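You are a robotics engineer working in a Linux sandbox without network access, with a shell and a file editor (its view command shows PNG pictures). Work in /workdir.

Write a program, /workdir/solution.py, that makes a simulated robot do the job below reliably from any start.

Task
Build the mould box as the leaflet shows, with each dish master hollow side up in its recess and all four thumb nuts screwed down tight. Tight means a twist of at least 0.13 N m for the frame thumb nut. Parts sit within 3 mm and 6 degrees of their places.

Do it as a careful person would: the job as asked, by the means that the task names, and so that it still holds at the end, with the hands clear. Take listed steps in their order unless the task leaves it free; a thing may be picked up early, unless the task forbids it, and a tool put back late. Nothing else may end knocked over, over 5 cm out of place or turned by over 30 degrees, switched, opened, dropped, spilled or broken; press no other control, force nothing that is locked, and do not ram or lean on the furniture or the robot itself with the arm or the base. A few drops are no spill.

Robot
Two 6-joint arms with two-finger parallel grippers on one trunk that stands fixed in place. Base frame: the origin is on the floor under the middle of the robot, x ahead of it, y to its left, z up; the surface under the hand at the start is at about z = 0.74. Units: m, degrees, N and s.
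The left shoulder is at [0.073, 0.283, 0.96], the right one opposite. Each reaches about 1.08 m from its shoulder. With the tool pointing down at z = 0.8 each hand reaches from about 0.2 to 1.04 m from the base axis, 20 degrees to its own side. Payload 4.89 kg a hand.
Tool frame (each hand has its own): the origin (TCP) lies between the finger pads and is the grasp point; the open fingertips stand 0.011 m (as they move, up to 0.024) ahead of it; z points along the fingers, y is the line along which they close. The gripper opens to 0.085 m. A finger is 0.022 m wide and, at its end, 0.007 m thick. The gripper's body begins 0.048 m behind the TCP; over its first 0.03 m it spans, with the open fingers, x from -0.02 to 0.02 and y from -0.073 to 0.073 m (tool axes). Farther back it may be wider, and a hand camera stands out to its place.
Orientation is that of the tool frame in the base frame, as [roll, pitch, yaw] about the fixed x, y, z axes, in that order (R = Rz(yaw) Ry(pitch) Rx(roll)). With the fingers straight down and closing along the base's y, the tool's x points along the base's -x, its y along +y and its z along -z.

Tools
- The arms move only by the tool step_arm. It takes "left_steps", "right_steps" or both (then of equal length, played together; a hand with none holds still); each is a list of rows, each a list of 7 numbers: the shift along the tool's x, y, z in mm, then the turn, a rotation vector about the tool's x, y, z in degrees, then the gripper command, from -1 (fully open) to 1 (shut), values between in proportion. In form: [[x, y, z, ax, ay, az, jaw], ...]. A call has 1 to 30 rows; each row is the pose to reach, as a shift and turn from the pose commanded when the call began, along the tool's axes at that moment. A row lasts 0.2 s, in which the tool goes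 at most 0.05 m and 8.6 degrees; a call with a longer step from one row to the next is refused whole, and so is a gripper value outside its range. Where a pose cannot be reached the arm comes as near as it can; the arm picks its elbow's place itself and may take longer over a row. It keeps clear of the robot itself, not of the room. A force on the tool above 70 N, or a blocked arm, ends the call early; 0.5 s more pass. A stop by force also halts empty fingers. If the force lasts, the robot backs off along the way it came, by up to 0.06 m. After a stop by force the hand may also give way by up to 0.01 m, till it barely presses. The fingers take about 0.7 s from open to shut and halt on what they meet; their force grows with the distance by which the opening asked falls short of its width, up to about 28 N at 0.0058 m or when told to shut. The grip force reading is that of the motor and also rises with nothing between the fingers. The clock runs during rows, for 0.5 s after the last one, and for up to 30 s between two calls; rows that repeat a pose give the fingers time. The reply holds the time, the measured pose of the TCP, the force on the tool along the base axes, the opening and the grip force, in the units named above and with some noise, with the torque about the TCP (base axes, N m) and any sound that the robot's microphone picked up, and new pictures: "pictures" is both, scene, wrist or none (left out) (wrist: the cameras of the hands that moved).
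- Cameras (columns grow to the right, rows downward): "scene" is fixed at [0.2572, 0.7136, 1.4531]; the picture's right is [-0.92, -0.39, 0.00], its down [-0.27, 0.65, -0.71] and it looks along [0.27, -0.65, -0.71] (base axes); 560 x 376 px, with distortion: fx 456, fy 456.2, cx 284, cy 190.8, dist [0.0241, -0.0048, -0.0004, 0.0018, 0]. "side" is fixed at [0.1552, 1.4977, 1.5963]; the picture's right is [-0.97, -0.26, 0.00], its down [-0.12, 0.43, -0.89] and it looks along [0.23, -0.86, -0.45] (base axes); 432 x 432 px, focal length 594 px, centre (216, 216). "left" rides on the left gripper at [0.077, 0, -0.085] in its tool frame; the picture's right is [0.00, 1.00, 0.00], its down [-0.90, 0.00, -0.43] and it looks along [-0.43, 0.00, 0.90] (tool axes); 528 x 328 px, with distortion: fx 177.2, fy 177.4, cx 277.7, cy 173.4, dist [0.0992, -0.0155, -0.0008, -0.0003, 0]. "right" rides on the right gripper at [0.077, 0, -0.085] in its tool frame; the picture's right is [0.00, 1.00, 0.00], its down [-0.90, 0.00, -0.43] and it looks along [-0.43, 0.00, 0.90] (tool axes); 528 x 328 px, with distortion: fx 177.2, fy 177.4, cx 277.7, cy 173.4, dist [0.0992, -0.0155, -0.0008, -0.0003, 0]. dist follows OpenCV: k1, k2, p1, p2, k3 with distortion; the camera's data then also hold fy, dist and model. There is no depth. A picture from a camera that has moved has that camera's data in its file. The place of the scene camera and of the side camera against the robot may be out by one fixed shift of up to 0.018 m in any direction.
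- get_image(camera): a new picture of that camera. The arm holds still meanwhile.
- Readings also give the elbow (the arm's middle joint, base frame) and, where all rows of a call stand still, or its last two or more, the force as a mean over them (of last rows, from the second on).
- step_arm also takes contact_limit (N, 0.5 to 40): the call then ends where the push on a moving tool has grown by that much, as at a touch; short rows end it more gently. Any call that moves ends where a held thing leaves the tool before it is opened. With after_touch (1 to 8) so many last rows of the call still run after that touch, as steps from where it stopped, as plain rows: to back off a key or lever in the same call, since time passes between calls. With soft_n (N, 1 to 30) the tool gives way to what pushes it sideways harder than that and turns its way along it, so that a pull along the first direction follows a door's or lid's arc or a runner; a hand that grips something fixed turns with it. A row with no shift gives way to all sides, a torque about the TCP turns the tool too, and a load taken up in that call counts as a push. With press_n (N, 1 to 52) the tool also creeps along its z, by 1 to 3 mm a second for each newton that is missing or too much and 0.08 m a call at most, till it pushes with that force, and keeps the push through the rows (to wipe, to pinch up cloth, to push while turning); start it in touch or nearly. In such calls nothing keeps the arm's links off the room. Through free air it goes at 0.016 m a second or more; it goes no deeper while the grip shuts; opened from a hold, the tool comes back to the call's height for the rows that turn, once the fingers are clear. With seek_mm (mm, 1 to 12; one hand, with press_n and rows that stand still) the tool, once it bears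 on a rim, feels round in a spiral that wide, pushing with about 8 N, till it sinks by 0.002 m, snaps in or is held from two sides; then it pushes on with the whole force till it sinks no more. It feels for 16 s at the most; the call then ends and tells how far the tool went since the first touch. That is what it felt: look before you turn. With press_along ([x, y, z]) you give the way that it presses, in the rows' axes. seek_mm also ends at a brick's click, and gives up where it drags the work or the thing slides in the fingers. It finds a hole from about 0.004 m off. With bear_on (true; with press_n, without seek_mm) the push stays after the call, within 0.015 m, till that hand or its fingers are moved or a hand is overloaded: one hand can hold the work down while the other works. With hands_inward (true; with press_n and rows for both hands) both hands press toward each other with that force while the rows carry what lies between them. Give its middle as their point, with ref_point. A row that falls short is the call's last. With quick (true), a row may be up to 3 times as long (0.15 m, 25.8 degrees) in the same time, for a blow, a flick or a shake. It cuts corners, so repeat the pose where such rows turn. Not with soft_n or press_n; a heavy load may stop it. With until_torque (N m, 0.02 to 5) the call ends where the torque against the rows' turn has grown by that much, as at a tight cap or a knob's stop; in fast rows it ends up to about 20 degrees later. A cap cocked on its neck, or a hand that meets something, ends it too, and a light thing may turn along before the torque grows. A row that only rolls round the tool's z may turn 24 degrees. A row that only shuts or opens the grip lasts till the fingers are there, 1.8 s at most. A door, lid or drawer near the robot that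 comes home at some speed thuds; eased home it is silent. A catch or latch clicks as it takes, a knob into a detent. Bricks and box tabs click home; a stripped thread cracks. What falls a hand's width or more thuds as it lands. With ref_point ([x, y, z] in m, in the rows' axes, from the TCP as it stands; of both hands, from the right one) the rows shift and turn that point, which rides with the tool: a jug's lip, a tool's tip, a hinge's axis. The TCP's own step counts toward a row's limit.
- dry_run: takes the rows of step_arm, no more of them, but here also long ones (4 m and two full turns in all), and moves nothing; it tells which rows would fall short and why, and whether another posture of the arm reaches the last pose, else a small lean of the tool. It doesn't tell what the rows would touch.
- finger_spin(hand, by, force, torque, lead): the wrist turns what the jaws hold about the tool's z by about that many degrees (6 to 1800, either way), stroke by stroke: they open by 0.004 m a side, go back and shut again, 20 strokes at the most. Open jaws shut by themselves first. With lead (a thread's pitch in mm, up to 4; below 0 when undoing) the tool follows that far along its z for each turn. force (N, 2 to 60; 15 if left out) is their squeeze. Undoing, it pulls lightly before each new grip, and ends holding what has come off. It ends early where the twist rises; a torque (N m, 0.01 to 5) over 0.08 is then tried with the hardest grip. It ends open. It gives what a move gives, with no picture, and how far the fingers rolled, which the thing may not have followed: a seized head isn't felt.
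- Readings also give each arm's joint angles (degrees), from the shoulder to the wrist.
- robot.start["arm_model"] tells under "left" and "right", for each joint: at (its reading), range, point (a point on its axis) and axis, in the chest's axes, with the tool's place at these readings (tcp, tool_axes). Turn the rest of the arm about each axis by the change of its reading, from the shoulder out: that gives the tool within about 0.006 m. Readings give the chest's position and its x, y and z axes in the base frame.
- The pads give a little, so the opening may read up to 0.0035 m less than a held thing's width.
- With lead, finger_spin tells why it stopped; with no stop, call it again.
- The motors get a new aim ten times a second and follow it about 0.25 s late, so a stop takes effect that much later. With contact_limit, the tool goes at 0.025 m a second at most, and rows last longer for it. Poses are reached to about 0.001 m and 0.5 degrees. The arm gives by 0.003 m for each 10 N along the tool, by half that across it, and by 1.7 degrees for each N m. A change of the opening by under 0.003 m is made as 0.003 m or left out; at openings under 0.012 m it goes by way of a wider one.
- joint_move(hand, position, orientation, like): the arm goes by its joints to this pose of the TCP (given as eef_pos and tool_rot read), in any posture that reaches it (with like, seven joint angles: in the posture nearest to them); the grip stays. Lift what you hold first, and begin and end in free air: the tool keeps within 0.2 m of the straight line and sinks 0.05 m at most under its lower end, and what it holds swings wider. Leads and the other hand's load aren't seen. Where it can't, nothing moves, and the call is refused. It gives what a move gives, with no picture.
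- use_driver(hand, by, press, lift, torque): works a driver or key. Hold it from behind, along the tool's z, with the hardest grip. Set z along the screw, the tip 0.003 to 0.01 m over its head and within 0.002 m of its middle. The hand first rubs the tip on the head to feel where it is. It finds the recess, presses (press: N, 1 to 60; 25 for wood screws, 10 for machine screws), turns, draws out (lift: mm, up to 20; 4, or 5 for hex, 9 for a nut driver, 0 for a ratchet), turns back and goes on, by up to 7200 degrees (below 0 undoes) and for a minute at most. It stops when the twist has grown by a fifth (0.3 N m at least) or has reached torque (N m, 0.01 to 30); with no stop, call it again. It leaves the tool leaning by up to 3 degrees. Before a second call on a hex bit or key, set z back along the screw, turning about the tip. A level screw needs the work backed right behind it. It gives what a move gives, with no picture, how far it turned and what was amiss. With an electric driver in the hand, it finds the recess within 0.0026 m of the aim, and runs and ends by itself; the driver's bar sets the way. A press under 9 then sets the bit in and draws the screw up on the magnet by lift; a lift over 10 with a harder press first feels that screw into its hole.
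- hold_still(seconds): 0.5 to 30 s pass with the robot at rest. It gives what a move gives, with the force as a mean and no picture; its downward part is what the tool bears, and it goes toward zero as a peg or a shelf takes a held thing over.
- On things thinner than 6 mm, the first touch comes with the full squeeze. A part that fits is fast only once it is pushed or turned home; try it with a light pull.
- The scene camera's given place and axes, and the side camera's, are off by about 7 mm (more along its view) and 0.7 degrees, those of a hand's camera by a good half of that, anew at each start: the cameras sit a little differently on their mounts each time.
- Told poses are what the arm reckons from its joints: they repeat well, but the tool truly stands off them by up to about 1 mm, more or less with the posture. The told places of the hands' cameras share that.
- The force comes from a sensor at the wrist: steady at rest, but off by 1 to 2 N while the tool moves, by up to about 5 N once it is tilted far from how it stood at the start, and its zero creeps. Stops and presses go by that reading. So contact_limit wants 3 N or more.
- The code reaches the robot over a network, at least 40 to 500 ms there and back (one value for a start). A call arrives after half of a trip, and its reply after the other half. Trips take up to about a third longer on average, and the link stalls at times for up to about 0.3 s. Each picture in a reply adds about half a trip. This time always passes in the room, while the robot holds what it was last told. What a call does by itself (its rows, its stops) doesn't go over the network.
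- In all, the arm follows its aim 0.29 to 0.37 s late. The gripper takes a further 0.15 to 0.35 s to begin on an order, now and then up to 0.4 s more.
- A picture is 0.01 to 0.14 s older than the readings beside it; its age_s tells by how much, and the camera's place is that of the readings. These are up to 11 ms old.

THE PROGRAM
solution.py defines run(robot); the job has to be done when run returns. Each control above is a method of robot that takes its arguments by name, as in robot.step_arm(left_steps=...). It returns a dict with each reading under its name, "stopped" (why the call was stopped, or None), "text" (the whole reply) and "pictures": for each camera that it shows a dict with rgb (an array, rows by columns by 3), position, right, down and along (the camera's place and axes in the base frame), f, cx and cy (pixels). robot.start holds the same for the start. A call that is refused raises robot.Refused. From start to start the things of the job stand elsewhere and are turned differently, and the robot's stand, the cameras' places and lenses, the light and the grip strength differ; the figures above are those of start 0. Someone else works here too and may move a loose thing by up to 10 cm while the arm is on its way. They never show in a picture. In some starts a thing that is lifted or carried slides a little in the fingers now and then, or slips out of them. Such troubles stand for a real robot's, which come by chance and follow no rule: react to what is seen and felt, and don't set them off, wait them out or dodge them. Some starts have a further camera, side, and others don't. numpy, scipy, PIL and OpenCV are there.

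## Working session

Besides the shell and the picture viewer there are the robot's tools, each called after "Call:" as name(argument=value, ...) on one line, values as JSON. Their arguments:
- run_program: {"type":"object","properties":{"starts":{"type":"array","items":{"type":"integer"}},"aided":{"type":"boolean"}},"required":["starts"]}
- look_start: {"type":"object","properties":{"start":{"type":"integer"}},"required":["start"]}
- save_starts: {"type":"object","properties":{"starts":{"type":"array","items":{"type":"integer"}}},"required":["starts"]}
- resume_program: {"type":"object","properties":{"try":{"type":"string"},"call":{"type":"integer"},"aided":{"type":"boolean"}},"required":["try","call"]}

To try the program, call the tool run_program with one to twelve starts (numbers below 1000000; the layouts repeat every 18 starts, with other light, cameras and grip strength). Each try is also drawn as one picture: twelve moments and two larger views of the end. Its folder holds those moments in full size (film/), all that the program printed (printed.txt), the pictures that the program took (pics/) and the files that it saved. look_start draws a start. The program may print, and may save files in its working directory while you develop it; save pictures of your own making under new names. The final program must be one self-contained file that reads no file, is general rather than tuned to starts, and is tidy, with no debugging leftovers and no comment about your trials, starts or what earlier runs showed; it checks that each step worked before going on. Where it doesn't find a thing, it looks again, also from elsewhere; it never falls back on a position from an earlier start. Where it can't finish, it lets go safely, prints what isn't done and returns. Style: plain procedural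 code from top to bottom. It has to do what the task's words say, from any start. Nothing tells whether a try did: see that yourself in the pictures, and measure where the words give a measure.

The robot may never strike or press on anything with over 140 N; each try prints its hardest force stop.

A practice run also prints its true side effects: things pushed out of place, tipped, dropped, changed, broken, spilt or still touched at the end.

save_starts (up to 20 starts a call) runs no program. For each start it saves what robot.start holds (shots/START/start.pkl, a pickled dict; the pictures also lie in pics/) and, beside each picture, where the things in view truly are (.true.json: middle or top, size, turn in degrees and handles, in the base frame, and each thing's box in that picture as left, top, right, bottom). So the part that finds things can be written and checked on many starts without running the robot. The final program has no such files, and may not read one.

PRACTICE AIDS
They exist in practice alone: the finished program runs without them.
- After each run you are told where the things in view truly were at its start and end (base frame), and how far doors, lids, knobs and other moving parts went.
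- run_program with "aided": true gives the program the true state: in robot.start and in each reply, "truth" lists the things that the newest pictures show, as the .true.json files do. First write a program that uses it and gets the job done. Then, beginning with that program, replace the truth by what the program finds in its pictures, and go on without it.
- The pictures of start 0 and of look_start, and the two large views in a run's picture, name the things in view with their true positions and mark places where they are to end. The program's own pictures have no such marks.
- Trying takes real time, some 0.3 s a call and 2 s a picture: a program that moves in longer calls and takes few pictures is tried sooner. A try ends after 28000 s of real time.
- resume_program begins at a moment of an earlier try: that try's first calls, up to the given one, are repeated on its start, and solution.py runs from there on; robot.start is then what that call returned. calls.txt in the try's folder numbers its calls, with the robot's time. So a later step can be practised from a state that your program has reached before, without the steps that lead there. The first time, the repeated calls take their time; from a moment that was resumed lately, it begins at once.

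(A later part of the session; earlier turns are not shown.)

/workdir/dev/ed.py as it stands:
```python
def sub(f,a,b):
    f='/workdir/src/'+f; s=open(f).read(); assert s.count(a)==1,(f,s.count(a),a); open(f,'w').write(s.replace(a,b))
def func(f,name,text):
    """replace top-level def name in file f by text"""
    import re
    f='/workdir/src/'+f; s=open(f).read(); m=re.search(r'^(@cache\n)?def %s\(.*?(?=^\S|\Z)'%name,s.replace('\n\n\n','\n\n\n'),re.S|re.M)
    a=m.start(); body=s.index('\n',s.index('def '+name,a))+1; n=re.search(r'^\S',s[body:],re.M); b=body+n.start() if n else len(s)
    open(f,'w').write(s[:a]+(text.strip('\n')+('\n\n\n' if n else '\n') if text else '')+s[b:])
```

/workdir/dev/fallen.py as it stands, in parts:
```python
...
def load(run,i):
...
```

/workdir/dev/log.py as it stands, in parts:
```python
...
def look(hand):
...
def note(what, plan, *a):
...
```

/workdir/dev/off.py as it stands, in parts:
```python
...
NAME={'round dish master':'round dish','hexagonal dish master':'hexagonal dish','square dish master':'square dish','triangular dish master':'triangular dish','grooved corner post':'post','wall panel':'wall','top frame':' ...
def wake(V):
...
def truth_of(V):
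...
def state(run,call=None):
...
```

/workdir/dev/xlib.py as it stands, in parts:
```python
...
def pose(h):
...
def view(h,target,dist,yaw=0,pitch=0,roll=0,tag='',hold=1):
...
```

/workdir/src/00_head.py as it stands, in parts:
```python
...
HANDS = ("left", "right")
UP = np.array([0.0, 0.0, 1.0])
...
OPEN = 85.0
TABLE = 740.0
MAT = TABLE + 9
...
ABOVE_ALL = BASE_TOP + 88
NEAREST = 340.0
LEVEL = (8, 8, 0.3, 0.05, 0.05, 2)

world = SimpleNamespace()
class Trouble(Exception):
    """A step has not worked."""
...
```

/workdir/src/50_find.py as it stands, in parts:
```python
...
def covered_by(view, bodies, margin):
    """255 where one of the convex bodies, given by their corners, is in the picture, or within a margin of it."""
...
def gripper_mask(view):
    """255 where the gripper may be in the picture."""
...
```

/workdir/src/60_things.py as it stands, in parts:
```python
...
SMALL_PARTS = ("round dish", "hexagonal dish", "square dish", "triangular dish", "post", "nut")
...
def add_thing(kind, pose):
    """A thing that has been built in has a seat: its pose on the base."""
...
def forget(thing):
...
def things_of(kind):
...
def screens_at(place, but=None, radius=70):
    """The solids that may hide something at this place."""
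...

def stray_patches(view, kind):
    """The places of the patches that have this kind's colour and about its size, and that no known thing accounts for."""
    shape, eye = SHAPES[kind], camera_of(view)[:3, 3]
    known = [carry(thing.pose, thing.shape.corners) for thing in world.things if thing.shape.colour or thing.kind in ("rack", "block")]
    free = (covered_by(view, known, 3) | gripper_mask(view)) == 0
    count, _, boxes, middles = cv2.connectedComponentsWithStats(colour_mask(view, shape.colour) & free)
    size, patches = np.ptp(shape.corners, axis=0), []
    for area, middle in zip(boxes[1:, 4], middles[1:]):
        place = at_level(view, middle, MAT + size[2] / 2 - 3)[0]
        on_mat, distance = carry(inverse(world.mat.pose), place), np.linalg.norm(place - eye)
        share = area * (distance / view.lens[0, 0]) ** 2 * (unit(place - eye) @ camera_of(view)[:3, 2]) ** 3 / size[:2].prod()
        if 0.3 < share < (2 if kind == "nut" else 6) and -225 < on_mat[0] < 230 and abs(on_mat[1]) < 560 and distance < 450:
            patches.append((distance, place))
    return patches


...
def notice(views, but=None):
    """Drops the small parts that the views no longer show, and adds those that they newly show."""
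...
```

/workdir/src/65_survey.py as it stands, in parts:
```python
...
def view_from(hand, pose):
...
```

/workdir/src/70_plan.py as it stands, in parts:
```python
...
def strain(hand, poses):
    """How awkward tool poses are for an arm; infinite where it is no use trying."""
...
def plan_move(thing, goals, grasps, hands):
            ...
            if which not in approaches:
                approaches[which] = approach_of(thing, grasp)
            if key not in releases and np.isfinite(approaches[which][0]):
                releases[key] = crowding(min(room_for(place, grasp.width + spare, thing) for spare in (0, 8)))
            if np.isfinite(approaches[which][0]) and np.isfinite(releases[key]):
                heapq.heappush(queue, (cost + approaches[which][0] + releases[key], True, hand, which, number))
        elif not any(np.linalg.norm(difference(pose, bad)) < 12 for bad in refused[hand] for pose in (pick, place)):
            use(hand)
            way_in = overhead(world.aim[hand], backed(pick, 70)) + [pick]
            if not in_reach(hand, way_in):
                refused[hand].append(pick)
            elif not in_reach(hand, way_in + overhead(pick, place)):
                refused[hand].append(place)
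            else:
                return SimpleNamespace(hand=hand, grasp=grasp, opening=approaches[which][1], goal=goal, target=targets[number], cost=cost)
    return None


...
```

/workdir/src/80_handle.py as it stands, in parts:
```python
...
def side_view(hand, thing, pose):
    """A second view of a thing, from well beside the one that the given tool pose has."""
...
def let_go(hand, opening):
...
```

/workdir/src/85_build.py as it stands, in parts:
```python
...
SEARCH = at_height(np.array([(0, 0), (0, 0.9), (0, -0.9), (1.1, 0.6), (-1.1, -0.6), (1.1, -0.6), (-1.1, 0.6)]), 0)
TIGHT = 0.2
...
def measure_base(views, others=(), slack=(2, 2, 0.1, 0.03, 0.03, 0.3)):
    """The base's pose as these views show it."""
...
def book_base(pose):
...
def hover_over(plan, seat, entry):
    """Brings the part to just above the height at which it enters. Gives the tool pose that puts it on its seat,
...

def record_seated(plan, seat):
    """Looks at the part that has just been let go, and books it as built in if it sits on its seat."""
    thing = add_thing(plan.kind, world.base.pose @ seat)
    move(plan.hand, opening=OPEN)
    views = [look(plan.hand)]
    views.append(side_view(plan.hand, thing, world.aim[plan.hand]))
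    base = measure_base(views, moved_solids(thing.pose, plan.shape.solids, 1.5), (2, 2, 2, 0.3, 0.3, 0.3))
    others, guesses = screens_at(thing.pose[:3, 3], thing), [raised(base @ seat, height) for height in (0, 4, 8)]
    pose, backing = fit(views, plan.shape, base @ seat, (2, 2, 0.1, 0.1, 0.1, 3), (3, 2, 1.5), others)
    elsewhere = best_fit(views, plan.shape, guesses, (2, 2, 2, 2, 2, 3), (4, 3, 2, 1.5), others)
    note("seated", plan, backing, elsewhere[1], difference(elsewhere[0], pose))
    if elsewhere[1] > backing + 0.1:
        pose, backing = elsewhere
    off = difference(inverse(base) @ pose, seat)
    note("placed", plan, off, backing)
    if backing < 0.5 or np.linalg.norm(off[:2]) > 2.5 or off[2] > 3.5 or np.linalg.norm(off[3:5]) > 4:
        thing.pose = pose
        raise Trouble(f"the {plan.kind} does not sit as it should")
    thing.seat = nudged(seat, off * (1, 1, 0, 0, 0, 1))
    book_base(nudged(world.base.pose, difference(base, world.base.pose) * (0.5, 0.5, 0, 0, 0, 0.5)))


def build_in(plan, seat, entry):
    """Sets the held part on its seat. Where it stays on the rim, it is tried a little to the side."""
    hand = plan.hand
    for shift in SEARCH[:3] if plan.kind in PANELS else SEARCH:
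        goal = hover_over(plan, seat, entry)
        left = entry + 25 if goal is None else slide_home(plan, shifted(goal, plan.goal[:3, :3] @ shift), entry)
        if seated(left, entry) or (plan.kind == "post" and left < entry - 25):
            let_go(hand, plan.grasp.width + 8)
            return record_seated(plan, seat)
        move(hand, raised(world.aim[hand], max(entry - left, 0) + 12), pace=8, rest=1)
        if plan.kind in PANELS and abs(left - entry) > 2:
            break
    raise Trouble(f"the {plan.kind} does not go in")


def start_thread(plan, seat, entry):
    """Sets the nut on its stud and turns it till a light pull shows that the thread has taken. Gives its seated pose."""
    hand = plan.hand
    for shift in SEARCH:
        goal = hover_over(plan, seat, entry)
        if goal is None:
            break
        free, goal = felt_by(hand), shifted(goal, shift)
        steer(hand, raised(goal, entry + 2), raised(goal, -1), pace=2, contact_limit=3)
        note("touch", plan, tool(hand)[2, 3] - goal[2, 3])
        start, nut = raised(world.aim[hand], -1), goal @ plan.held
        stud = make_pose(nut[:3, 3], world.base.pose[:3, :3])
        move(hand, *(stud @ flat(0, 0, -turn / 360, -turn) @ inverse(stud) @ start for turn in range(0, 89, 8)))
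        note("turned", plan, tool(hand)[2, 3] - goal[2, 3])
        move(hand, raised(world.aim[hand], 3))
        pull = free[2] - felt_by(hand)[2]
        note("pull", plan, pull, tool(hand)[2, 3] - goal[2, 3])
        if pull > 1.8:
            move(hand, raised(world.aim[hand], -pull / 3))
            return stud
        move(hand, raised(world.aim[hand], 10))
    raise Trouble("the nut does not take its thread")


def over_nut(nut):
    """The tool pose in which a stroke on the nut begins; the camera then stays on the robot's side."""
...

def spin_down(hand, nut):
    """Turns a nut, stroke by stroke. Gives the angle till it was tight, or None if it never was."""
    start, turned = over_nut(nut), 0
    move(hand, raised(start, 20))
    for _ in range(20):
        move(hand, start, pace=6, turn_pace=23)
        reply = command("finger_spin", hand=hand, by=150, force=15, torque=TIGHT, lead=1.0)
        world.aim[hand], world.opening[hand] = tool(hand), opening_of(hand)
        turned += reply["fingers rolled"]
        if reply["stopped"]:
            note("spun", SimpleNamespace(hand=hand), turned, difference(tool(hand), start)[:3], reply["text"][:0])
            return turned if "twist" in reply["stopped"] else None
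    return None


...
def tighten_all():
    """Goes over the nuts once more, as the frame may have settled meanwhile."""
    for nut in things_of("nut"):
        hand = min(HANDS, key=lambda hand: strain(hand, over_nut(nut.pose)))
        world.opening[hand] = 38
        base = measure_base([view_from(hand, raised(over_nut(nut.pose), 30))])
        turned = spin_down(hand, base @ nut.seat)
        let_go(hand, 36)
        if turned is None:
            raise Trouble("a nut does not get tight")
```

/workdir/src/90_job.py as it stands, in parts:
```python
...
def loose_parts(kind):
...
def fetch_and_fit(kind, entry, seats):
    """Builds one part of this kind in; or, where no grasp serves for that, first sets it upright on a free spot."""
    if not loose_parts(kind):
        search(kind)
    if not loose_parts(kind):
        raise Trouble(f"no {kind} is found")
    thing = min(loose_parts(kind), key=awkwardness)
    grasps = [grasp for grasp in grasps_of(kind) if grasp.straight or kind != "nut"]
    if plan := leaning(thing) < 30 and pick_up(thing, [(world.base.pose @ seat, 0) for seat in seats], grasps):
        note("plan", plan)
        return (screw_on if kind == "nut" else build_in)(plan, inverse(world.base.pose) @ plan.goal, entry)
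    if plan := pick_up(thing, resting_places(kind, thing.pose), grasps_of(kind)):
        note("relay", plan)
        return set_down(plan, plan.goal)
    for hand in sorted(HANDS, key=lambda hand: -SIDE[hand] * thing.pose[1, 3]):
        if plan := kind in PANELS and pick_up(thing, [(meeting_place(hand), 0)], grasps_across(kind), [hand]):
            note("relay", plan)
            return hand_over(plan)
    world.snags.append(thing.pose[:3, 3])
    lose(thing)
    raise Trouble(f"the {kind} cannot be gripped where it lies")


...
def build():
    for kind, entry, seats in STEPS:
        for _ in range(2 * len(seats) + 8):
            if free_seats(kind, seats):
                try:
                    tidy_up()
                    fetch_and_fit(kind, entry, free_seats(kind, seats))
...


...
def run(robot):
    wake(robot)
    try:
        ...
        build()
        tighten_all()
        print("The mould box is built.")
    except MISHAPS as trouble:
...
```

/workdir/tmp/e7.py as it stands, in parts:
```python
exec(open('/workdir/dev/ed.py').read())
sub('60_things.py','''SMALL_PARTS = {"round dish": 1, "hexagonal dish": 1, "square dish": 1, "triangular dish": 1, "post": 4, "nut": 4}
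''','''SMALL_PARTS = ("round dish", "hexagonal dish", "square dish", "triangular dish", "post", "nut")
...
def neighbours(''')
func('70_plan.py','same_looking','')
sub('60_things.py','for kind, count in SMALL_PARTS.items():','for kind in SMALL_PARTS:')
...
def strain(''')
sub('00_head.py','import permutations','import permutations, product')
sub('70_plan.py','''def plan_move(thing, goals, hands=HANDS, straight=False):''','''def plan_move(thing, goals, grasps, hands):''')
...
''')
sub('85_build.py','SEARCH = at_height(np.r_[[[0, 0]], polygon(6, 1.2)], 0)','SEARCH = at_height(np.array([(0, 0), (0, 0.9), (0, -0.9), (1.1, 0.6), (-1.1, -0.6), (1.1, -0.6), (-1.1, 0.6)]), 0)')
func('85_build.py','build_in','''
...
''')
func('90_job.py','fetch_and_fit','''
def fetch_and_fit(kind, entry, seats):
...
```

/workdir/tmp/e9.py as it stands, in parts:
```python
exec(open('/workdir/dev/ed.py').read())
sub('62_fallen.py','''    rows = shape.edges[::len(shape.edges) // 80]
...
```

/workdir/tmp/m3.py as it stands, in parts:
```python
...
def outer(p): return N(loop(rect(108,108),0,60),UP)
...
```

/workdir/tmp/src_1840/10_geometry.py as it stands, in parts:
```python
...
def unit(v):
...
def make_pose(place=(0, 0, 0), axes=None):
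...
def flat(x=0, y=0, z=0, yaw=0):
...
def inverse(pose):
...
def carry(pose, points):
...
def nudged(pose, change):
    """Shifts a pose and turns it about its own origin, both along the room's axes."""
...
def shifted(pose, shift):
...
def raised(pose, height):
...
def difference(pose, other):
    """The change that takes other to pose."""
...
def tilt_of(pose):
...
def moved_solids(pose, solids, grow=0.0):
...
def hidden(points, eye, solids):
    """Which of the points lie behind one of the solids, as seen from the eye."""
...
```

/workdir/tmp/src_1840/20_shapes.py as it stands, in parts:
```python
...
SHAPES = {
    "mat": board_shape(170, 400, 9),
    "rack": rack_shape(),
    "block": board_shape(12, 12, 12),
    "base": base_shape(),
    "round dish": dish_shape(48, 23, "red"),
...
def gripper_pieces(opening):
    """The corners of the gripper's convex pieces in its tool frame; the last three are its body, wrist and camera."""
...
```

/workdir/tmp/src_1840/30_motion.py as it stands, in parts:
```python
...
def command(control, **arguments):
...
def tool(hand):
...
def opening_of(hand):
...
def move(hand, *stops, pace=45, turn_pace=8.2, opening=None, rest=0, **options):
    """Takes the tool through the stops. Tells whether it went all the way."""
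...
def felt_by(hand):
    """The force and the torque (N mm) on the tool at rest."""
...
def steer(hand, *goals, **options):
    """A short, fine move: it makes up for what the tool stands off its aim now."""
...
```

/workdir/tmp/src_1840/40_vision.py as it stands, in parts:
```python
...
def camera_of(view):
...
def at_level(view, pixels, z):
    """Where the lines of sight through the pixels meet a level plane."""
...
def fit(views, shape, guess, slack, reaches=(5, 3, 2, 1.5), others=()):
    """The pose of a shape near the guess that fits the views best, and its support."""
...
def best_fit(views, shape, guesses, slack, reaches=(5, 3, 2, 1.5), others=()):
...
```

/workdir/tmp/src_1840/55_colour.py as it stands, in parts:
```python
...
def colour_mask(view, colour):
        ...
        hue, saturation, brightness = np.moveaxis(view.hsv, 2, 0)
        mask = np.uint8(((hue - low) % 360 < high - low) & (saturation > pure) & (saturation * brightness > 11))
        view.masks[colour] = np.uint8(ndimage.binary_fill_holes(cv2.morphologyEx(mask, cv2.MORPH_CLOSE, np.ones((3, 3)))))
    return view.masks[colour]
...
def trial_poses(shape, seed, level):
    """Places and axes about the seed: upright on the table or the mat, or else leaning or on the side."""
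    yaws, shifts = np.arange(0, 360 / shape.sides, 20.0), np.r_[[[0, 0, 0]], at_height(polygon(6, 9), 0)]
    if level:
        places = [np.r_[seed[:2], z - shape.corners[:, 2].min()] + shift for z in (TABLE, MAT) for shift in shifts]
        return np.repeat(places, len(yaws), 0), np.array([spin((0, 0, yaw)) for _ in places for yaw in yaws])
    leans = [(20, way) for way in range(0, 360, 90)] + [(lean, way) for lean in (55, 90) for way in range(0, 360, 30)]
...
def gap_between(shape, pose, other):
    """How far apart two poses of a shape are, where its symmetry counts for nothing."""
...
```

View /workdir/runs/024_start12/film.png

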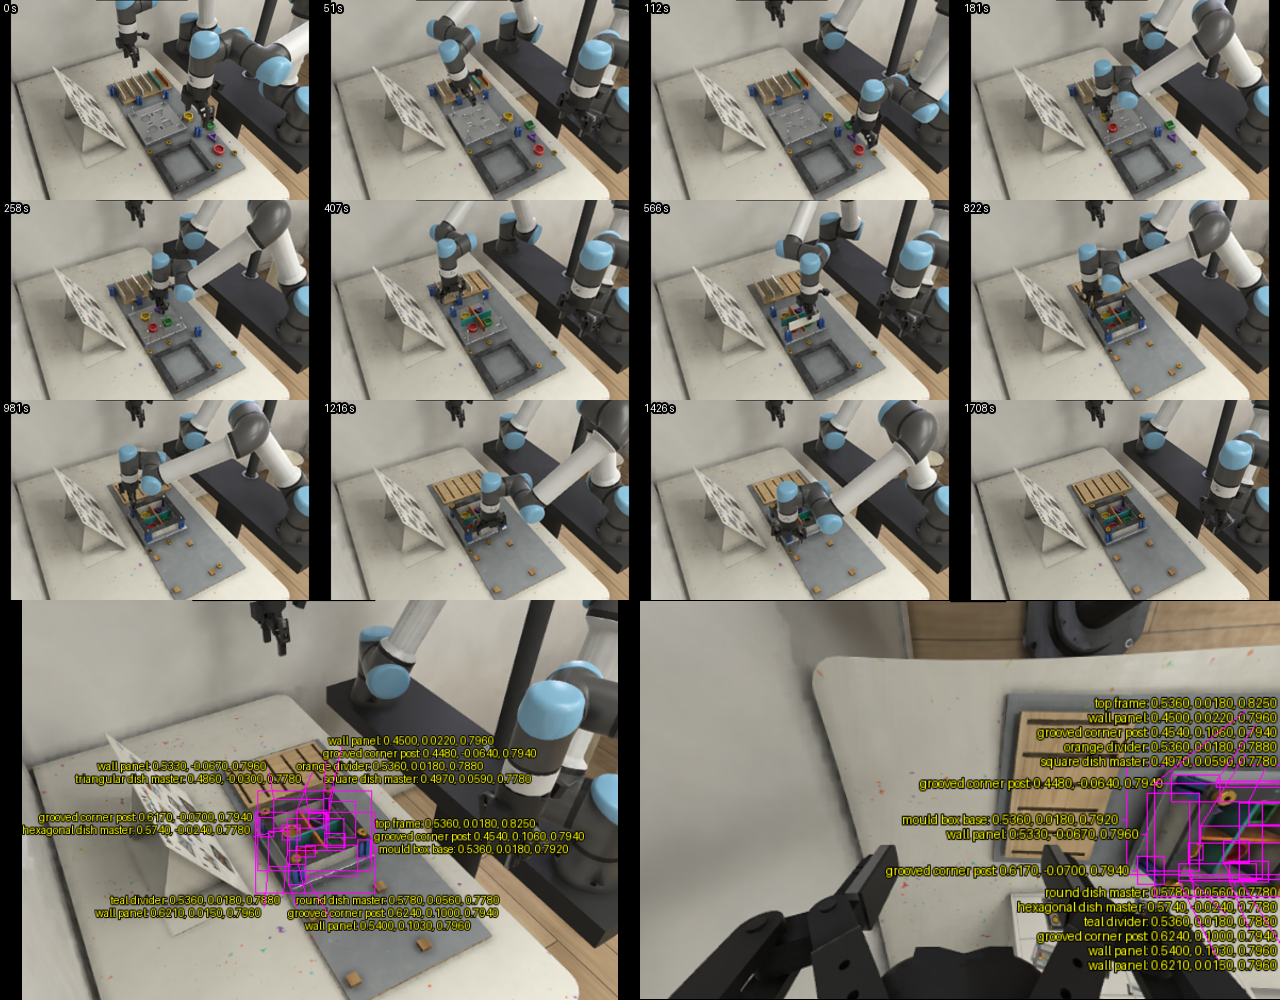

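```bash
cd /workdir
awk '$1>=800 && $1<=990' runs/024_start9/notes.txt | cut -c1-170; awk '$1>=240 && $1<=300' runs/024_start13/notes.txt | cut -c1-170
```

```text
  807 #429   gripped 103 [ 0.2  0.1 -0. ] seeming [ 0.4 -2.9  0.4] 0.85
  810 #430 plan wall right cost 7 open 22 width 6.0 heading -90 lean 1 -> heading 0 [ 666.3 -168.4  794.9]
  815 #432   hold 104 [1.7 0.4 0. ]
  815 #432     base [-0.2  0.4  0.3  0.   0.   0. ] 0.78
  818 #434   hold 105 [1.2 0.3 0. ]
  818 #434     base [ 0.   0.3  0.3  0.  -0.   0. ] 0.74
  826 #439   insert 45.20 [ 1.3 -0.2  0.3] 60.18 [ 3.6 -0.5  1.3] w 6.0
  832 #443   insert 36.80 [ 0.7 -0.4 -0.7] -99.40 [ 3.  -0.7  0.3] w 6.0
  838 #447   insert 22.70 [-3.2  1.1  1.6] -110.90 [-0.9  0.8  2.6] w 6.0
  844 #451   insert 13.60 [-2.4  0.6  0.3] 70.21 [-0.1  0.3  1.3] w 6.0
  850 #455   insert 10.10 [-2.7  0.8  1.2] -46.35 [-0.4  0.5  2.2] w 6.0
  856 #459   insert 9.90 [-3.   0.7  3.5] -59.77 [-0.7  0.4  4.5] w 6.0
  862 #463   insert 9.60 [-4.   0.   5.7] 0.96 [-1.7 -0.3  6.7] w 6.0
  867 #467   insert 9.60 [-2.1  0.   5.7] -14.83 [ 0.2 -0.3  6.7] w 6.0
  873 #471   insert 9.70 [-1.3 -0.4  3. ] -9.73 [ 1.  -0.7  4. ] w 6.0
  877 #473 TROUBLE the wall does not go in 
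  883 #476   hold 106 [0.2 0.2 0. ]
  898 #484   refit wall view 108 [ 483.3 -124.4  773.3] tilt 0 moved [-0.2 -0.2 -0. ] 0.94
  898 #484 STEP wall
  906 #490   refit wall view 110 [ 483.1 -124.4  773.3] tilt 0 moved [-0.2  0.   0. ] 0.91
  916 #496   gripped 111 [-0.1  0.1 -0. ] seeming [ 0.3 -0.9  0.8] 0.79
  918 #497 plan wall right cost 7 open 22 width 6.0 heading -90 lean 0 -> heading 0 [ 666.3 -168.4  794.9]
  923 #499   hold 112 [0.1 0.  0. ]
  923 #499     base [-0.2  0.4  0.3  0.   0.   0. ] 0.79
  926 #501   hold 113 [0.3 0.1 0. ]
  926 #501     base [-0.3  0.3  0.3  0.   0.  -0. ] 0.75
  935 #506   insert 44.05 [-0.4 -0.3 -0.1] -29.47 [-0.9  0.6  0. ] w 6.0
  940 #510   insert 35.85 [ 0.1 -0.1 -0.3] 40.70 [-0.4  0.8 -0.2] w 6.0
  949 #514   insert 0.45 [-1.2 -0.7  4.8] -6.42 [-1.7  0.2  4.9] w 6.0
  963 #522     base [-0.2  0.1  0.9  0.1  0.1 -0.1] 0.79
  963 #522   seated 0.86 0.86 [ 0.5 -0.4  0.6 -1.2  0.1 -0. ] [-1.2  0.6  0.4] w 84.8
  963 #522   placed [ 0.1  0.3  0.  -0.  -0.1  0.3] 0.86 [-1.2  0.6  0.4] w 84.8
  963 #522 STEP wall
  974 #530   refit wall view 117 [ 744.2 -368.4  773.8] tilt 0 moved [-0.2  0.2  0. ] 0.91
  984 #536   gripped 118 [ 0.   0.2 -0. ] seeming [ 0.2 -2.6  0.7] 0.79
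  986 #537 plan wall right cost 15 open 22 width 6.0 heading -90 lean 0 -> heading 90 [581.  -83.6 794.4]
  244 #150     base [ 0.9  0.6  0.1 -0.1 -0.1 -0.1] 0.82
  244 #150   seated 0.85 0.85 [-0.1 -0.   0.2  0.1  0.5  0. ] [-0.4  0.3 -1.6] w 85.3
  244 #150   placed [-0.2  0.2  0.  -0.   0.  -0.1] 0.85 [-0.4  0.3 -1.6] w 85.3
  244 #150 STEP triangular dish
  254 #156   refit triangular dish view 46 [395.3 -70.5 761.1] tilt 0 moved [-0.5  0.5  0.1] 0.81
  261 #161   missed [ 0.1  0.5 -1.1] w 0.0
  266 #164 TROUBLE the grip missed the triangular dish 
  266 #164 STEP triangular dish
  273 #170   refit triangular dish view 48 [419.3 -15.2 760.8] tilt 0 moved [24.1 55.3 -0.3] 0.90
  273 #170 TROUBLE the triangular dish is not where it was 
  289 #179   ABOUT 49 [395.3 -70.5 761.1]
  289 #179 STEP triangular dish
  300 #185   refit triangular dish view 54 [419.8 -14.9 760.9] tilt 0 moved [ 0.1  0.  -0.1] 0.88
```

```bash
cd /workdir && cp -r src tmp/src_2040 && python3 - <<'E'
exec(open('dev/ed.py').read())
# raised seeds
func('60_things.py','stray_patches','''
def landing(view, pixel, height):
    """The lowest place on a line of sight at which a part whose middle is that high can lie on the known things."""
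    eye, low = camera_of(view)[:3, 3], at_level(view, pixel, MAT + height)[0]
    places = low + np.outer(np.arange(0, 90, 2), (eye - low) / (eye - low)[2])
    solids = screens_at(low)
    return places[np.argmin(hidden(places, eye, solids) | hidden(places, places - height * UP, solids))]


def stray_patches(view, kind):
    """The places of the patches that have this kind's colour and about its size, and that no known thing accounts for."""
    shape, eye = SHAPES[kind], camera_of(view)[:3, 3]
    known = [thing for thing in world.things if thing.shape.colour or (thing.kind in ("rack", "block") and shape.colour in ("brass", "yellow"))]
    bodies = [carry(thing.pose, thing.shape.corners) for thing in known]
    free = (covered_by(view, bodies, 3) | gripper_mask(view)) == 0
    count, _, boxes, middles = cv2.connectedComponentsWithStats(colour_mask(view, shape.colour) & free)
    size, patches = np.ptp(shape.corners, axis=0), []
    for area, middle in zip(boxes[1:, 4], middles[1:]):
        if area > 20:
            place = landing(view, middle, size[2] / 2 - 3)
            on_mat, distance = carry(inverse(world.mat.pose), place), np.linalg.norm(place - eye)
            share = area * (distance / view.lens[0, 0]) ** 2 * (unit(place - eye) @ camera_of(view)[:3, 2]) ** 3 / size[:2].prod()
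            if 0.3 < share < (2 if kind == "nut" else 6) and -225 < on_mat[0] < 230 and abs(on_mat[1]) < 560 and distance < 450:
                patches.append((distance, place))
    return patches
''')
sub('55_colour.py','''    """Places and axes about the seed: upright on the table or the mat, or else leaning or on the side."""''','''    """Places and axes about the seed: upright on the table, the mat or whatever is higher, or else leaning or on the side."""''')
sub('55_colour.py','''        places = [np.r_[seed[:2], z - shape.corners[:, 2].min()] + shift for z in (TABLE, MAT) for shift in shifts]
''','''        half = -shape.corners[:, 2].min()
        heights = (seed[2], seed[2] + 8) if seed[2] > MAT + half + 5 else (TABLE + half, MAT + half)
        places = [np.r_[seed[:2], z] + shift for z in heights for shift in shifts]
''')
E
cat > tmp/t12.py <<'E'
exec(open('/workdir/dev/fallen.py').read())
def tn(run,i,kind):
    V=load(run,i)
    for t in things_of(kind):
        if t.seat is None and np.linalg.norm(t.pose[:2,3]-V[1].tool[:2,3])<120: forget(t)
    n=len(world.things); t0=time.time()
    for v in V: print('   seeds',[p[1].round().tolist() for p in stray_patches(v,kind)])
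    notice(V)
    T=[1000*np.array(t['centre']) for t in truth_of(V) if NAME.get(t['name'])==kind]
    print(run,i,'%.0fs'%(time.time()-t0),[(t.kind,t.pose[:3,3],'tilt %.0f'%tilt_of(t.pose)) for t in world.things[n:]],T)
if __name__=='__main__':
    for i in (27,39,51): tn('024_start10',i,'round dish')
E
python3 tmp/t12.py
```

```text
   seeds [[560.0, 26.0, 772.0]]
   seeds [[562.0, 28.0, 772.0]]
   seeds [[557.0, 28.0, 772.0]]
   seeds [[561.0, 31.0, 772.0]]
024_start10 27 2s [('round dish', array([557.9,  28.5, 777.9]), 'tilt 0')] [array([558.,  28., 778.])]
   seeds [[561.0, 31.0, 772.0]]
   seeds [[555.0, 35.0, 772.0]]
   seeds [[557.0, 33.0, 772.0]]
   seeds [[560.0, 36.0, 772.0]]
024_start10 39 2s [('round dish', array([558.2,  28.8, 777. ]), 'tilt 0')] [array([558.,  28., 778.])]
   seeds [[559.0, 22.0, 772.0]]
   seeds [[558.0, 28.0, 772.0]]
   seeds [[557.0, 25.0, 772.0]]
   seeds [[561.0, 27.0, 772.0]]
024_start10 51 2s [('round dish', array([558.2,  28.5, 777.8]), 'tilt 0')] [array([558.,  28., 778.])]
```

```bash
cd /workdir && cat > tmp/t13.py <<'E'
exec(open('/workdir/dev/off.py').read())
for run in sorted(glob.glob('/workdir/runs/019_start*'))+sorted(glob.glob('/workdir/runs/020_start*'))+sorted(glob.glob('/workdir/runs/024_start*')):
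    L,M,TH=pickle.load(open(run+'/log.pkl','rb'))
    S=pickle.load(open(run+'/states.pkl','rb')); state(run,min(S))
    V=wake(L[:24])
    for hand in HANDS:
        W,N,Y=[],[],[]
        for v in V:
            if v.hand!=hand: continue
            g=gripper_mask(v)==0
            m=(covered_by(v,[carry(world.rack.pose,world.rack.shape.corners*(0.9,0.9,0))],0)>0)&g&(colour_mask(v,'brass')>0)
            m&=covered_by(v,[carry(t.pose,t.shape.corners) for t in world.things if t.shape.colour],3)==0
            W.append(v.hsv[m])
            for K,k in ((N,'nut'),(Y,'hexagonal dish')):
                m=(covered_by(v,[carry(t.pose,t.shape.corners*.85) for t in things_of(k) if np.linalg.norm(t.pose[:3,3]-camera_of(v)[:3,3])<330],0)>0)&g
                K.append(v.hsv[m])
        f=lambda A,q: (np.percentile(np.vstack(A)[:,0],q).round().tolist(),np.percentile(np.vstack(A)[:,1],q).round(2).tolist()) if len(np.vstack(A)) else None
        print(run[-11:],hand[0],'wood',f(W,(50,95)),'nut',f(N,(20,50)),'hex',f(Y,(20,50)))
E
python3 tmp/t13.py
```

```text
019_start11 l wood ([35.0, 36.0], [0.38, 0.4]) nut ([40.0, 41.0], [0.44, 0.58]) hex ([45.0, 46.0], [0.65, 0.72])
019_start11 r wood ([35.0, 36.0], [0.37, 0.4]) nut ([39.0, 51.0], [0.12, 0.38]) hex ([43.0, 45.0], [0.54, 0.6])
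/019_start3 l wood ([34.0, 37.0], [0.38, 0.41]) nut ([39.0, 40.0], [0.49, 0.62]) hex ([44.0, 45.0], [0.66, 0.76])
/019_start3 r wood ([34.0, 37.0], [0.38, 0.4]) nut ([39.0, 40.0], [0.59, 0.65]) hex ([44.0, 45.0], [0.62, 0.71])
/019_start6 l wood ([35.0, 36.0], [0.38, 0.41]) nut ([39.0, 40.0], [0.47, 0.59]) hex ([44.0, 45.0], [0.56, 0.65])
/019_start6 r wood ([35.0, 36.0], [0.37, 0.4]) nut None hex ([43.0, 45.0], [0.55, 0.63])
/019_start8 l wood ([35.0, 36.0], [0.37, 0.4]) nut ([39.0, 40.0], [0.47, 0.6]) hex ([44.0, 45.0], [0.65, 0.73])
/019_start8 r wood ([34.0, 36.0], [0.37, 0.4]) nut None hex ([43.0, 44.0], [0.58, 0.63])
/020_start1 l wood ([35.0, 37.0], [0.37, 0.4]) nut ([39.0, 40.0], [0.57, 0.65]) hex ([44.0, 46.0], [0.61, 0.69])
/020_start1 r wood ([35.0, 36.0], [0.37, 0.39]) nut ([39.0, 40.0], [0.54, 0.63]) hex ([44.0, 45.0], [0.52, 0.59])
/020_start2 l wood ([35.0, 36.0], [0.37, 0.4]) nut ([40.0, 40.0], [0.44, 0.57]) hex ([44.0, 45.0], [0.6, 0.69])
/020_start2 r wood ([35.0, 37.0], [0.37, 0.4]) nut ([39.0, 40.0], [0.59, 0.64]) hex ([43.0, 45.0], [0.59, 0.65])
/020_start5 l wood ([35.0, 36.0], [0.37, 0.39]) nut ([39.0, 40.0], [0.53, 0.61]) hex ([45.0, 45.0], [0.64, 0.73])
/020_start5 r wood ([35.0, 37.0], [0.37, 0.39]) nut ([40.0, 41.0], [0.35, 0.64]) hex ([44.0, 45.0], [0.54, 0.65])
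/020_start7 l wood ([34.0, 36.0], [0.38, 0.4]) nut ([40.0, 41.0], [0.41, 0.6]) hex ([44.0, 45.0], [0.62, 0.68])
/020_start7 r wood ([34.0, 36.0], [0.37, 0.4]) nut ([39.0, 44.0], [0.41, 0.52]) hex ([43.0, 45.0], [0.56, 0.61])
024_start10 l wood ([35.0, 36.0], [0.37, 0.4]) nut ([40.0, 41.0], [0.54, 0.62]) hex ([45.0, 46.0], [0.64, 0.72])
024_start10 r wood ([35.0, 36.0], [0.37, 0.4]) nut ([40.0, 41.0], [0.54, 0.62]) hex ([44.0, 46.0], [0.59, 0.67])
024_start12 l wood ([35.0, 37.0], [0.38, 0.41]) nut ([39.0, 40.0], [0.51, 0.62]) hex ([44.0, 45.0], [0.6, 0.67])
024_start12 r wood ([35.0, 36.0], [0.37, 0.4]) nut ([39.0, 40.0], [0.58, 0.64]) hex ([43.0, 44.0], [0.59, 0.64])
024_start13 l wood ([35.0, 36.0], [0.37, 0.4]) nut ([40.0, 41.0], [0.51, 0.61]) hex ([43.0, 45.0], [0.57, 0.64])
024_start13 r wood ([35.0, 36.0], [0.37, 0.4]) nut ([39.0, 41.0], [0.55, 0.62]) hex ([43.0, 44.0], [0.58, 0.62])
/024_start9 l wood ([35.0, 37.0], [0.38, 0.41]) nut ([39.0, 40.0], [0.54, 0.61]) hex ([44.0, 45.0], [0.59, 0.66])
/024_start9 r wood ([35.0, 37.0], [0.38, 0.41]) nut ([40.0, 44.0], [0.43, 0.56]) hex None
```

```bash
cd /workdir && python3 - <<'E'
exec(open('dev/ed.py').read())
sub('55_colour.py','''        mask = np.uint8(((hue - low) % 360 < high - low) & (saturation > pure) & (saturation * brightness > 11))
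''','''        wood = (abs(hue - 33) < 5) & (saturation < 0.46)
        mask = np.uint8(((hue - low) % 360 < high - low) & (saturation > pure) & (saturation * brightness > 11) & ~wood)
''')
sub('60_things.py','''    known = [thing for thing in world.things if thing.shape.colour or (thing.kind in ("rack", "block") and shape.colour in ("brass", "yellow"))]
    bodies = [carry(thing.pose, thing.shape.corners) for thing in known]
    free = (covered_by(view, bodies, 3) | gripper_mask(view)) == 0
''','''    known = [carry(thing.pose, thing.shape.corners) for thing in world.things if thing.shape.colour or thing.kind == "block"]
    free = (covered_by(view, known, 3) | gripper_mask(view)) == 0
''')
E
cat > tmp/t14.py <<'E'
exec(open('/workdir/dev/off.py').read())
runs=sorted(glob.glob('/workdir/runs/019_start*'))+sorted(glob.glob('/workdir/runs/020_start*'))+sorted(glob.glob('/workdir/runs/024_start*'))+['/workdir/runs/022_start14','/workdir/runs/022_start15']
_fc=find_coloured
def find_coloured(v,sh,*a):
    r=_fc(v,sh,*a); MK.append((sh.colour,round(float(r[1]),2))); return r
for run in runs[int(sys.argv[1])::2]:
    L,M,TH=pickle.load(open(run+'/log.pkl','rb'))
    S=pickle.load(open(run+'/states.pkl','rb')); state(run,min(S))
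    V=wake(L[:24]); old=[t for t in world.things if t.kind in SMALL_PARTS]; MK=[]
    world.things=[t for t in world.things if t.kind not in SMALL_PARTS]; t0=time.time()
    notice(V); new=[t for t in world.things if t.kind in SMALL_PARTS]
    d=lambda a,B: min([gap_between(a.shape,a.pose,b.pose) for b in B if b.kind==a.kind]+[99])
    print(run[-11:],'%.0fs'%(time.time()-t0),len(old),len(new),'tries',len(MK),[m[1] for m in MK if m[0]=='brass'],'changed',[(t.kind,t.pose[:3,3].round().tolist(),round(tilt_of(t.pose)),round(d(t,old),1)) for t in new if d(t,old)>2],'gone',[(t.kind,t.pose[:3,3].round().tolist(),round(tilt_of(t.pose))) for t in old if d(t,new)>2],flush=True)
E
python3 tmp/t14.py 0 > tmp/o0 2>&1 & python3 tmp/t14.py 1 > tmp/o1 2>&1; wait; cat tmp/o0 tmp/o1
```

```text
019_start11 16s 12 12 tries 12 [0.69, 0.57, 0.69, 0.71] changed [('nut', [642.0, 79.0, 755.0], 0, np.float64(2.1)), ('nut', [701.0, 376.0, 746.0], 0, np.float64(2.1))] gone [('nut', [642.0, 79.0, 755.0], 0), ('nut', [701.0, 377.0, 746.0], 0)]
/019_start6 16s 12 12 tries 12 [0.73, 0.8, 0.78, 0.49] changed [('nut', [299.0, 425.0, 755.0], 0, np.float64(2.2))] gone [('nut', [299.0, 425.0, 755.0], 0)]
/020_start1 18s 12 12 tries 12 [0.78, 0.61, 0.61, 0.79] changed [('nut', [726.0, 145.0, 755.0], 0, np.float64(2.6))] gone [('nut', [726.0, 145.0, 755.0], 0)]
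/020_start5 14s 12 12 tries 12 [0.82, 0.82, 0.84, 0.66] changed [] gone [('nut', [385.0, 193.0, 751.0], 89)]
024_start10 16s 12 12 tries 12 [0.74, 0.74, 0.84, 0.86] changed [('nut', [502.0, 230.0, 755.0], 0, np.float64(2.1))] gone [('nut', [502.0, 230.0, 755.0], 0)]
024_start13 17s 12 12 tries 12 [0.77, 0.68, 0.75, 0.5] changed [('nut', [456.0, 423.0, 746.0], 0, np.float64(2.2))] gone [('nut', [456.0, 423.0, 746.0], 0)]
022_start14 15s 12 12 tries 12 [0.71, 0.77, 0.81, 0.65] changed [] gone []
/019_start3 17s 12 12 tries 12 [0.75, 0.75, 0.71, 0.87] changed [('nut', [501.0, 391.0, 755.0], 0, np.float64(2.5)), ('nut', [653.0, 466.0, 751.0], 90, np.float64(10.9)), ('nut', [541.0, 318.0, 755.0], 0, np.float64(2.1))] gone [('nut', [501.0, 391.0, 755.0], 0), ('nut', [654.0, 469.0, 746.0], 0), ('nut', [541.0, 318.0, 755.0], 0)]
/019_start8 17s 12 12 tries 12 [0.65, 0.71, 0.73, 0.84] changed [('nut', [751.0, 375.0, 750.0], 30, np.float64(2.9)), ('nut', [601.0, 375.0, 755.0], 0, np.float64(2.3))] gone [('nut', [751.0, 375.0, 750.0], 34), ('nut', [601.0, 375.0, 755.0], 0)]
/020_start2 15s 12 12 tries 12 [0.82, 0.73, 0.84, 0.68] changed [('nut', [452.0, 92.0, 755.0], 0, np.float64(2.4))] gone [('nut', [452.0, 92.0, 755.0], 0)]
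/020_start7 15s 12 12 tries 12 [0.61, 0.76, 0.55, 0.69] changed [('nut', [417.0, 153.0, 755.0], 0, np.float64(2.1)), ('nut', [406.0, 75.0, 755.0], 0, np.float64(2.1)), ('nut', [425.0, 377.0, 746.0], 0, np.float64(2.4))] gone [('nut', [417.0, 153.0, 755.0], 0), ('nut', [406.0, 75.0, 755.0], 0), ('nut', [425.0, 377.0, 746.0], 0)]
024_start12 16s 12 12 tries 12 [0.79, 0.67, 0.79, 0.75] changed [('nut', [329.0, 349.0, 755.0], 0, np.float64(2.5))] gone [('nut', [329.0, 349.0, 755.0], 0)]
/024_start9 15s 12 12 tries 12 [0.76, 0.79, 0.7, 0.82] changed [('nut', [635.0, 54.0, 755.0], 0, np.float64(2.0))] gone [('nut', [635.0, 54.0, 755.0], 0)]
022_start15 15s 12 12 tries 12 [0.8, 0.8, 0.78, 0.78] changed [('nut', [834.0, 81.0, 755.0], 0, np.float64(2.2))] gone [('nut', [834.0, 81.0, 755.0], 0)]
```

```bash
cd /workdir && python3 - <<'E'
exec(open('dev/ed.py').read())
func('30_motion.py','overhead','''
def round_the_box(start, goal):
    """Shifts from the goal that lead round the near side of the open box, so that a load is not carried over it."""
    offsets = np.array([start[:2], goal[:2]]) - world.base.pose[:2, 3]
    distances, bearings = np.linalg.norm(offsets, axis=1), np.arctan2(offsets[:, 1], -offsets[:, 0])
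    if min(*distances, np.linalg.norm(start[:2] - goal[:2])) < 70:
        return []
    if abs(bearings[1]) > 2.7:
        bearings[1] = np.copysign(bearings[1], bearings[0])
    way = 1 if bearings[1] > bearings[0] else -1
    first, last = (bearings + way * np.arccos(np.minimum(BERTH / distances, 1)) * (1, -1)).clip(-2.1, 2.1)
    return [BERTH * np.array([-np.cos(angle), np.sin(angle)]) - offsets[1] for angle in np.arange(last, first, -0.6 * way)[::-1]]


def overhead(start, goal, load=()):
    """The stops on a way up, across above everything on the table, and down to the goal. Load: corners in the tool frame."""
    corners = np.vstack([*gripper_pieces(20), *gripper_pieces(OPEN), *load])
    hang = max(pose[2, 3] - carry(pose, corners)[:, 2].min() for pose in (start, goal))
    level = max(ABOVE_ALL + hang, min(start[2, 3], goal[2, 3]))
    up, down = ([raised(pose, level - pose[2, 3])] * 2 * int(pose[2, 3] < level - 1) for pose in (start, goal))
    detour = [shift for body in load for shift in round_the_box(*(carry(pose, body).mean(0) for pose in (start, goal)))]
    return up + [shifted(goal, (*shift, level - goal[2, 3])) for shift in detour] + down + [goal]
''')
sub('00_head.py','NEAREST = 340.0\n','NEAREST = 340.0\nBERTH = 160.0\n')
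sub('70_plan.py','way_in + overhead(pick, place))','way_in + overhead(pick, place, [carry(inverse(grasp.pose), thing.shape.corners)]))')

func('85_build.py','record_seated','''
def record_seated(hand, thing, seat):
    """Looks at a part that has just been let go, and books it as built in if it sits on its seat."""
    thing.pose = world.base.pose @ seat
    move(hand, opening=OPEN)
    views = [look(hand), side_view(hand, thing, world.aim[hand])]
    base = measure_base(views, moved_solids(thing.pose, thing.shape.solids, 1.5), (2, 2, 2, 0.3, 0.3, 0.3))
    others, guesses = screens_at(thing.pose[:3, 3], thing), [raised(base @ seat, height) for height in (0, 4, 8)]
    pose, backing = fit(views, thing.shape, base @ seat, (2, 2, 0.1, 0.1, 0.1, 3), (3, 2, 1.5), others)
    elsewhere = best_fit(views, thing.shape, guesses, (2, 2, 2, 2, 2, 3), (4, 3, 2, 1.5), others)
    note("seated", SimpleNamespace(hand=hand), backing, elsewhere[1], difference(elsewhere[0], pose))
    if elsewhere[1] > backing + 0.1:
        pose, backing = elsewhere
    off = difference(inverse(base) @ pose, seat)
    note("placed", SimpleNamespace(hand=hand), off, backing)
    if backing < 0.5 or np.linalg.norm(off[:2]) > 2.5 or off[2] > 3.5 or np.linalg.norm(off[3:5]) > 4:
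        thing.pose = pose
        raise Trouble(f"the {thing.kind} does not sit as it should")
    thing.seat = nudged(seat, off * (1, 1, 0, 0, 0, 1))
    book_base(nudged(world.base.pose, difference(base, world.base.pose) * (0.5, 0.5, 0, 0, 0, 0.5)))
''')
sub('85_build.py','return record_seated(plan, seat)','return record_seated(hand, add_thing(plan.kind, world.base.pose @ seat), seat)')
func('85_build.py','start_thread','''
def start_thread(plan, seat, entry):
    """Sets the nut on its stud and turns it till a light pull shows that the thread has taken."""
    hand = plan.hand
    for shift in SEARCH:
        goal = hover_over(plan, seat, entry)
        if goal is None:
            break
        free, goal = felt_by(hand), shifted(goal, shift)
        steer(hand, raised(goal, entry + 2), raised(goal, -1), pace=2, contact_limit=3)
        note("touch", plan, tool(hand)[2, 3] - goal[2, 3])
        start, stud = raised(world.aim[hand], -1), make_pose((goal @ plan.held)[:3, 3], world.base.pose[:3, :3])
        move(hand, *(stud @ flat(0, 0, -turn / 360, -turn) @ inverse(stud) @ start for turn in range(0, 89, 8)))
        move(hand, raised(world.aim[hand], 3))
        pull = free[2] - felt_by(hand)[2]
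        note("pull", plan, pull, tool(hand)[2, 3] - goal[2, 3])
        if pull > 1.8:
            move(hand, raised(world.aim[hand], -pull / 3))
            let_go(hand, 38)
            return add_thing("nut", world.base.pose @ raised(seat, entry))
        move(hand, raised(world.aim[hand], 10))
    raise Trouble("the nut does not take its thread")
''')
func('85_build.py','spin_down','''
def spin_down(seat):
    """Turns the nut on this stud, stroke by stroke, till the wrist feels it tight. Gives the hand that did it."""
    hand = min(HANDS, key=lambda hand: strain(hand, over_nut(world.base.pose @ seat)) + 10 * (hand in world.parked))
    world.opening[hand] = 38
    start = over_nut(measure_base([view_from(hand, raised(over_nut(world.base.pose @ seat), 30))]) @ seat)
    ready = steer(hand, raised(start, 20), start, pace=5, contact_limit=6)
    reply = {"stopped": None if ready else "blocked"}
    turned = 0
    for _ in range(20):
        if not reply["stopped"]:
            move(hand, start, pace=6, turn_pace=23)
            reply = command("finger_spin", hand=hand, by=150, force=15, torque=TIGHT, lead=1.0)
            world.aim[hand], world.opening[hand] = tool(hand), opening_of(hand)
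            turned += reply["fingers rolled"]
    note("spun", SimpleNamespace(hand=hand), turned, difference(tool(hand), start)[:3])
    let_go(hand, 36)
    if "twist" not in str(reply["stopped"]):
        raise Trouble("the nut does not get tight")
    return hand
''')
func('85_build.py','screw_on','''
def screw_down(nut, seat):
    record_seated(spin_down(seat), nut, seat)
''')
func('85_build.py','tighten_all','')
sub('90_job.py','''    thing = min(loose_parts(kind), key=awkwardness)
''','''    for thing, seat in product(loose_parts("nut"), seats if kind == "nut" else ()):
        if np.linalg.norm((world.base.pose @ raised(seat, 3) - thing.pose)[:3, 3]) < 6:
            return screw_down(thing, seat)
    thing = min(loose_parts(kind), key=awkwardness)
''')
sub('90_job.py','return (screw_on if kind == "nut" else build_in)(plan','return (start_thread if kind == "nut" else build_in)(plan')
sub('90_job.py','range(2 * len(seats) + 8)','range(4 * len(seats) + 8)')
sub('90_job.py','''        tighten_all()
''','''        for nut in things_of("nut"):
            spin_down(nut.seat)
''')
E
sed -n '/^def fetch_and_fit/,/^def tidy/p' src/90_job.py
```

```text
def fetch_and_fit(kind, entry, seats):
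    """Builds one part of this kind in; or, where no grasp serves for that, first sets it upright on a free spot."""
    if not loose_parts(kind):
        search(kind)
    if not loose_parts(kind):
        raise Trouble(f"no {kind} is found")
    for thing, seat in product(loose_parts("nut"), seats if kind == "nut" else ()):
        if np.linalg.norm((world.base.pose @ raised(seat, 3) - thing.pose)[:3, 3]) < 6:
            return screw_down(thing, seat)
    thing = min(loose_parts(kind), key=awkwardness)
    grasps = [grasp for grasp in grasps_of(kind) if grasp.straight or kind != "nut"]
    if plan := leaning(thing) < 30 and pick_up(thing, [(world.base.pose @ seat, 0) for seat in seats], grasps):
        note("plan", plan)
        return (start_thread if kind == "nut" else build_in)(plan, inverse(world.base.pose) @ plan.goal, entry)
    if plan := pick_up(thing, resting_places(kind, thing.pose), grasps_of(kind)):
        note("relay", plan)
        return set_down(plan, plan.goal)
    for hand in sorted(HANDS, key=lambda hand: -SIDE[hand] * thing.pose[1, 3]):
        if plan := kind in PANELS and pick_up(thing, [(meeting_place(hand), 0)], grasps_across(kind), [hand]):
            note("relay", plan)
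            return hand_over(plan)
    world.snags.append(thing.pose[:3, 3])
    lose(thing)
    raise Trouble(f"the {kind} cannot be gripped where it lies")


def tidy_up():
```

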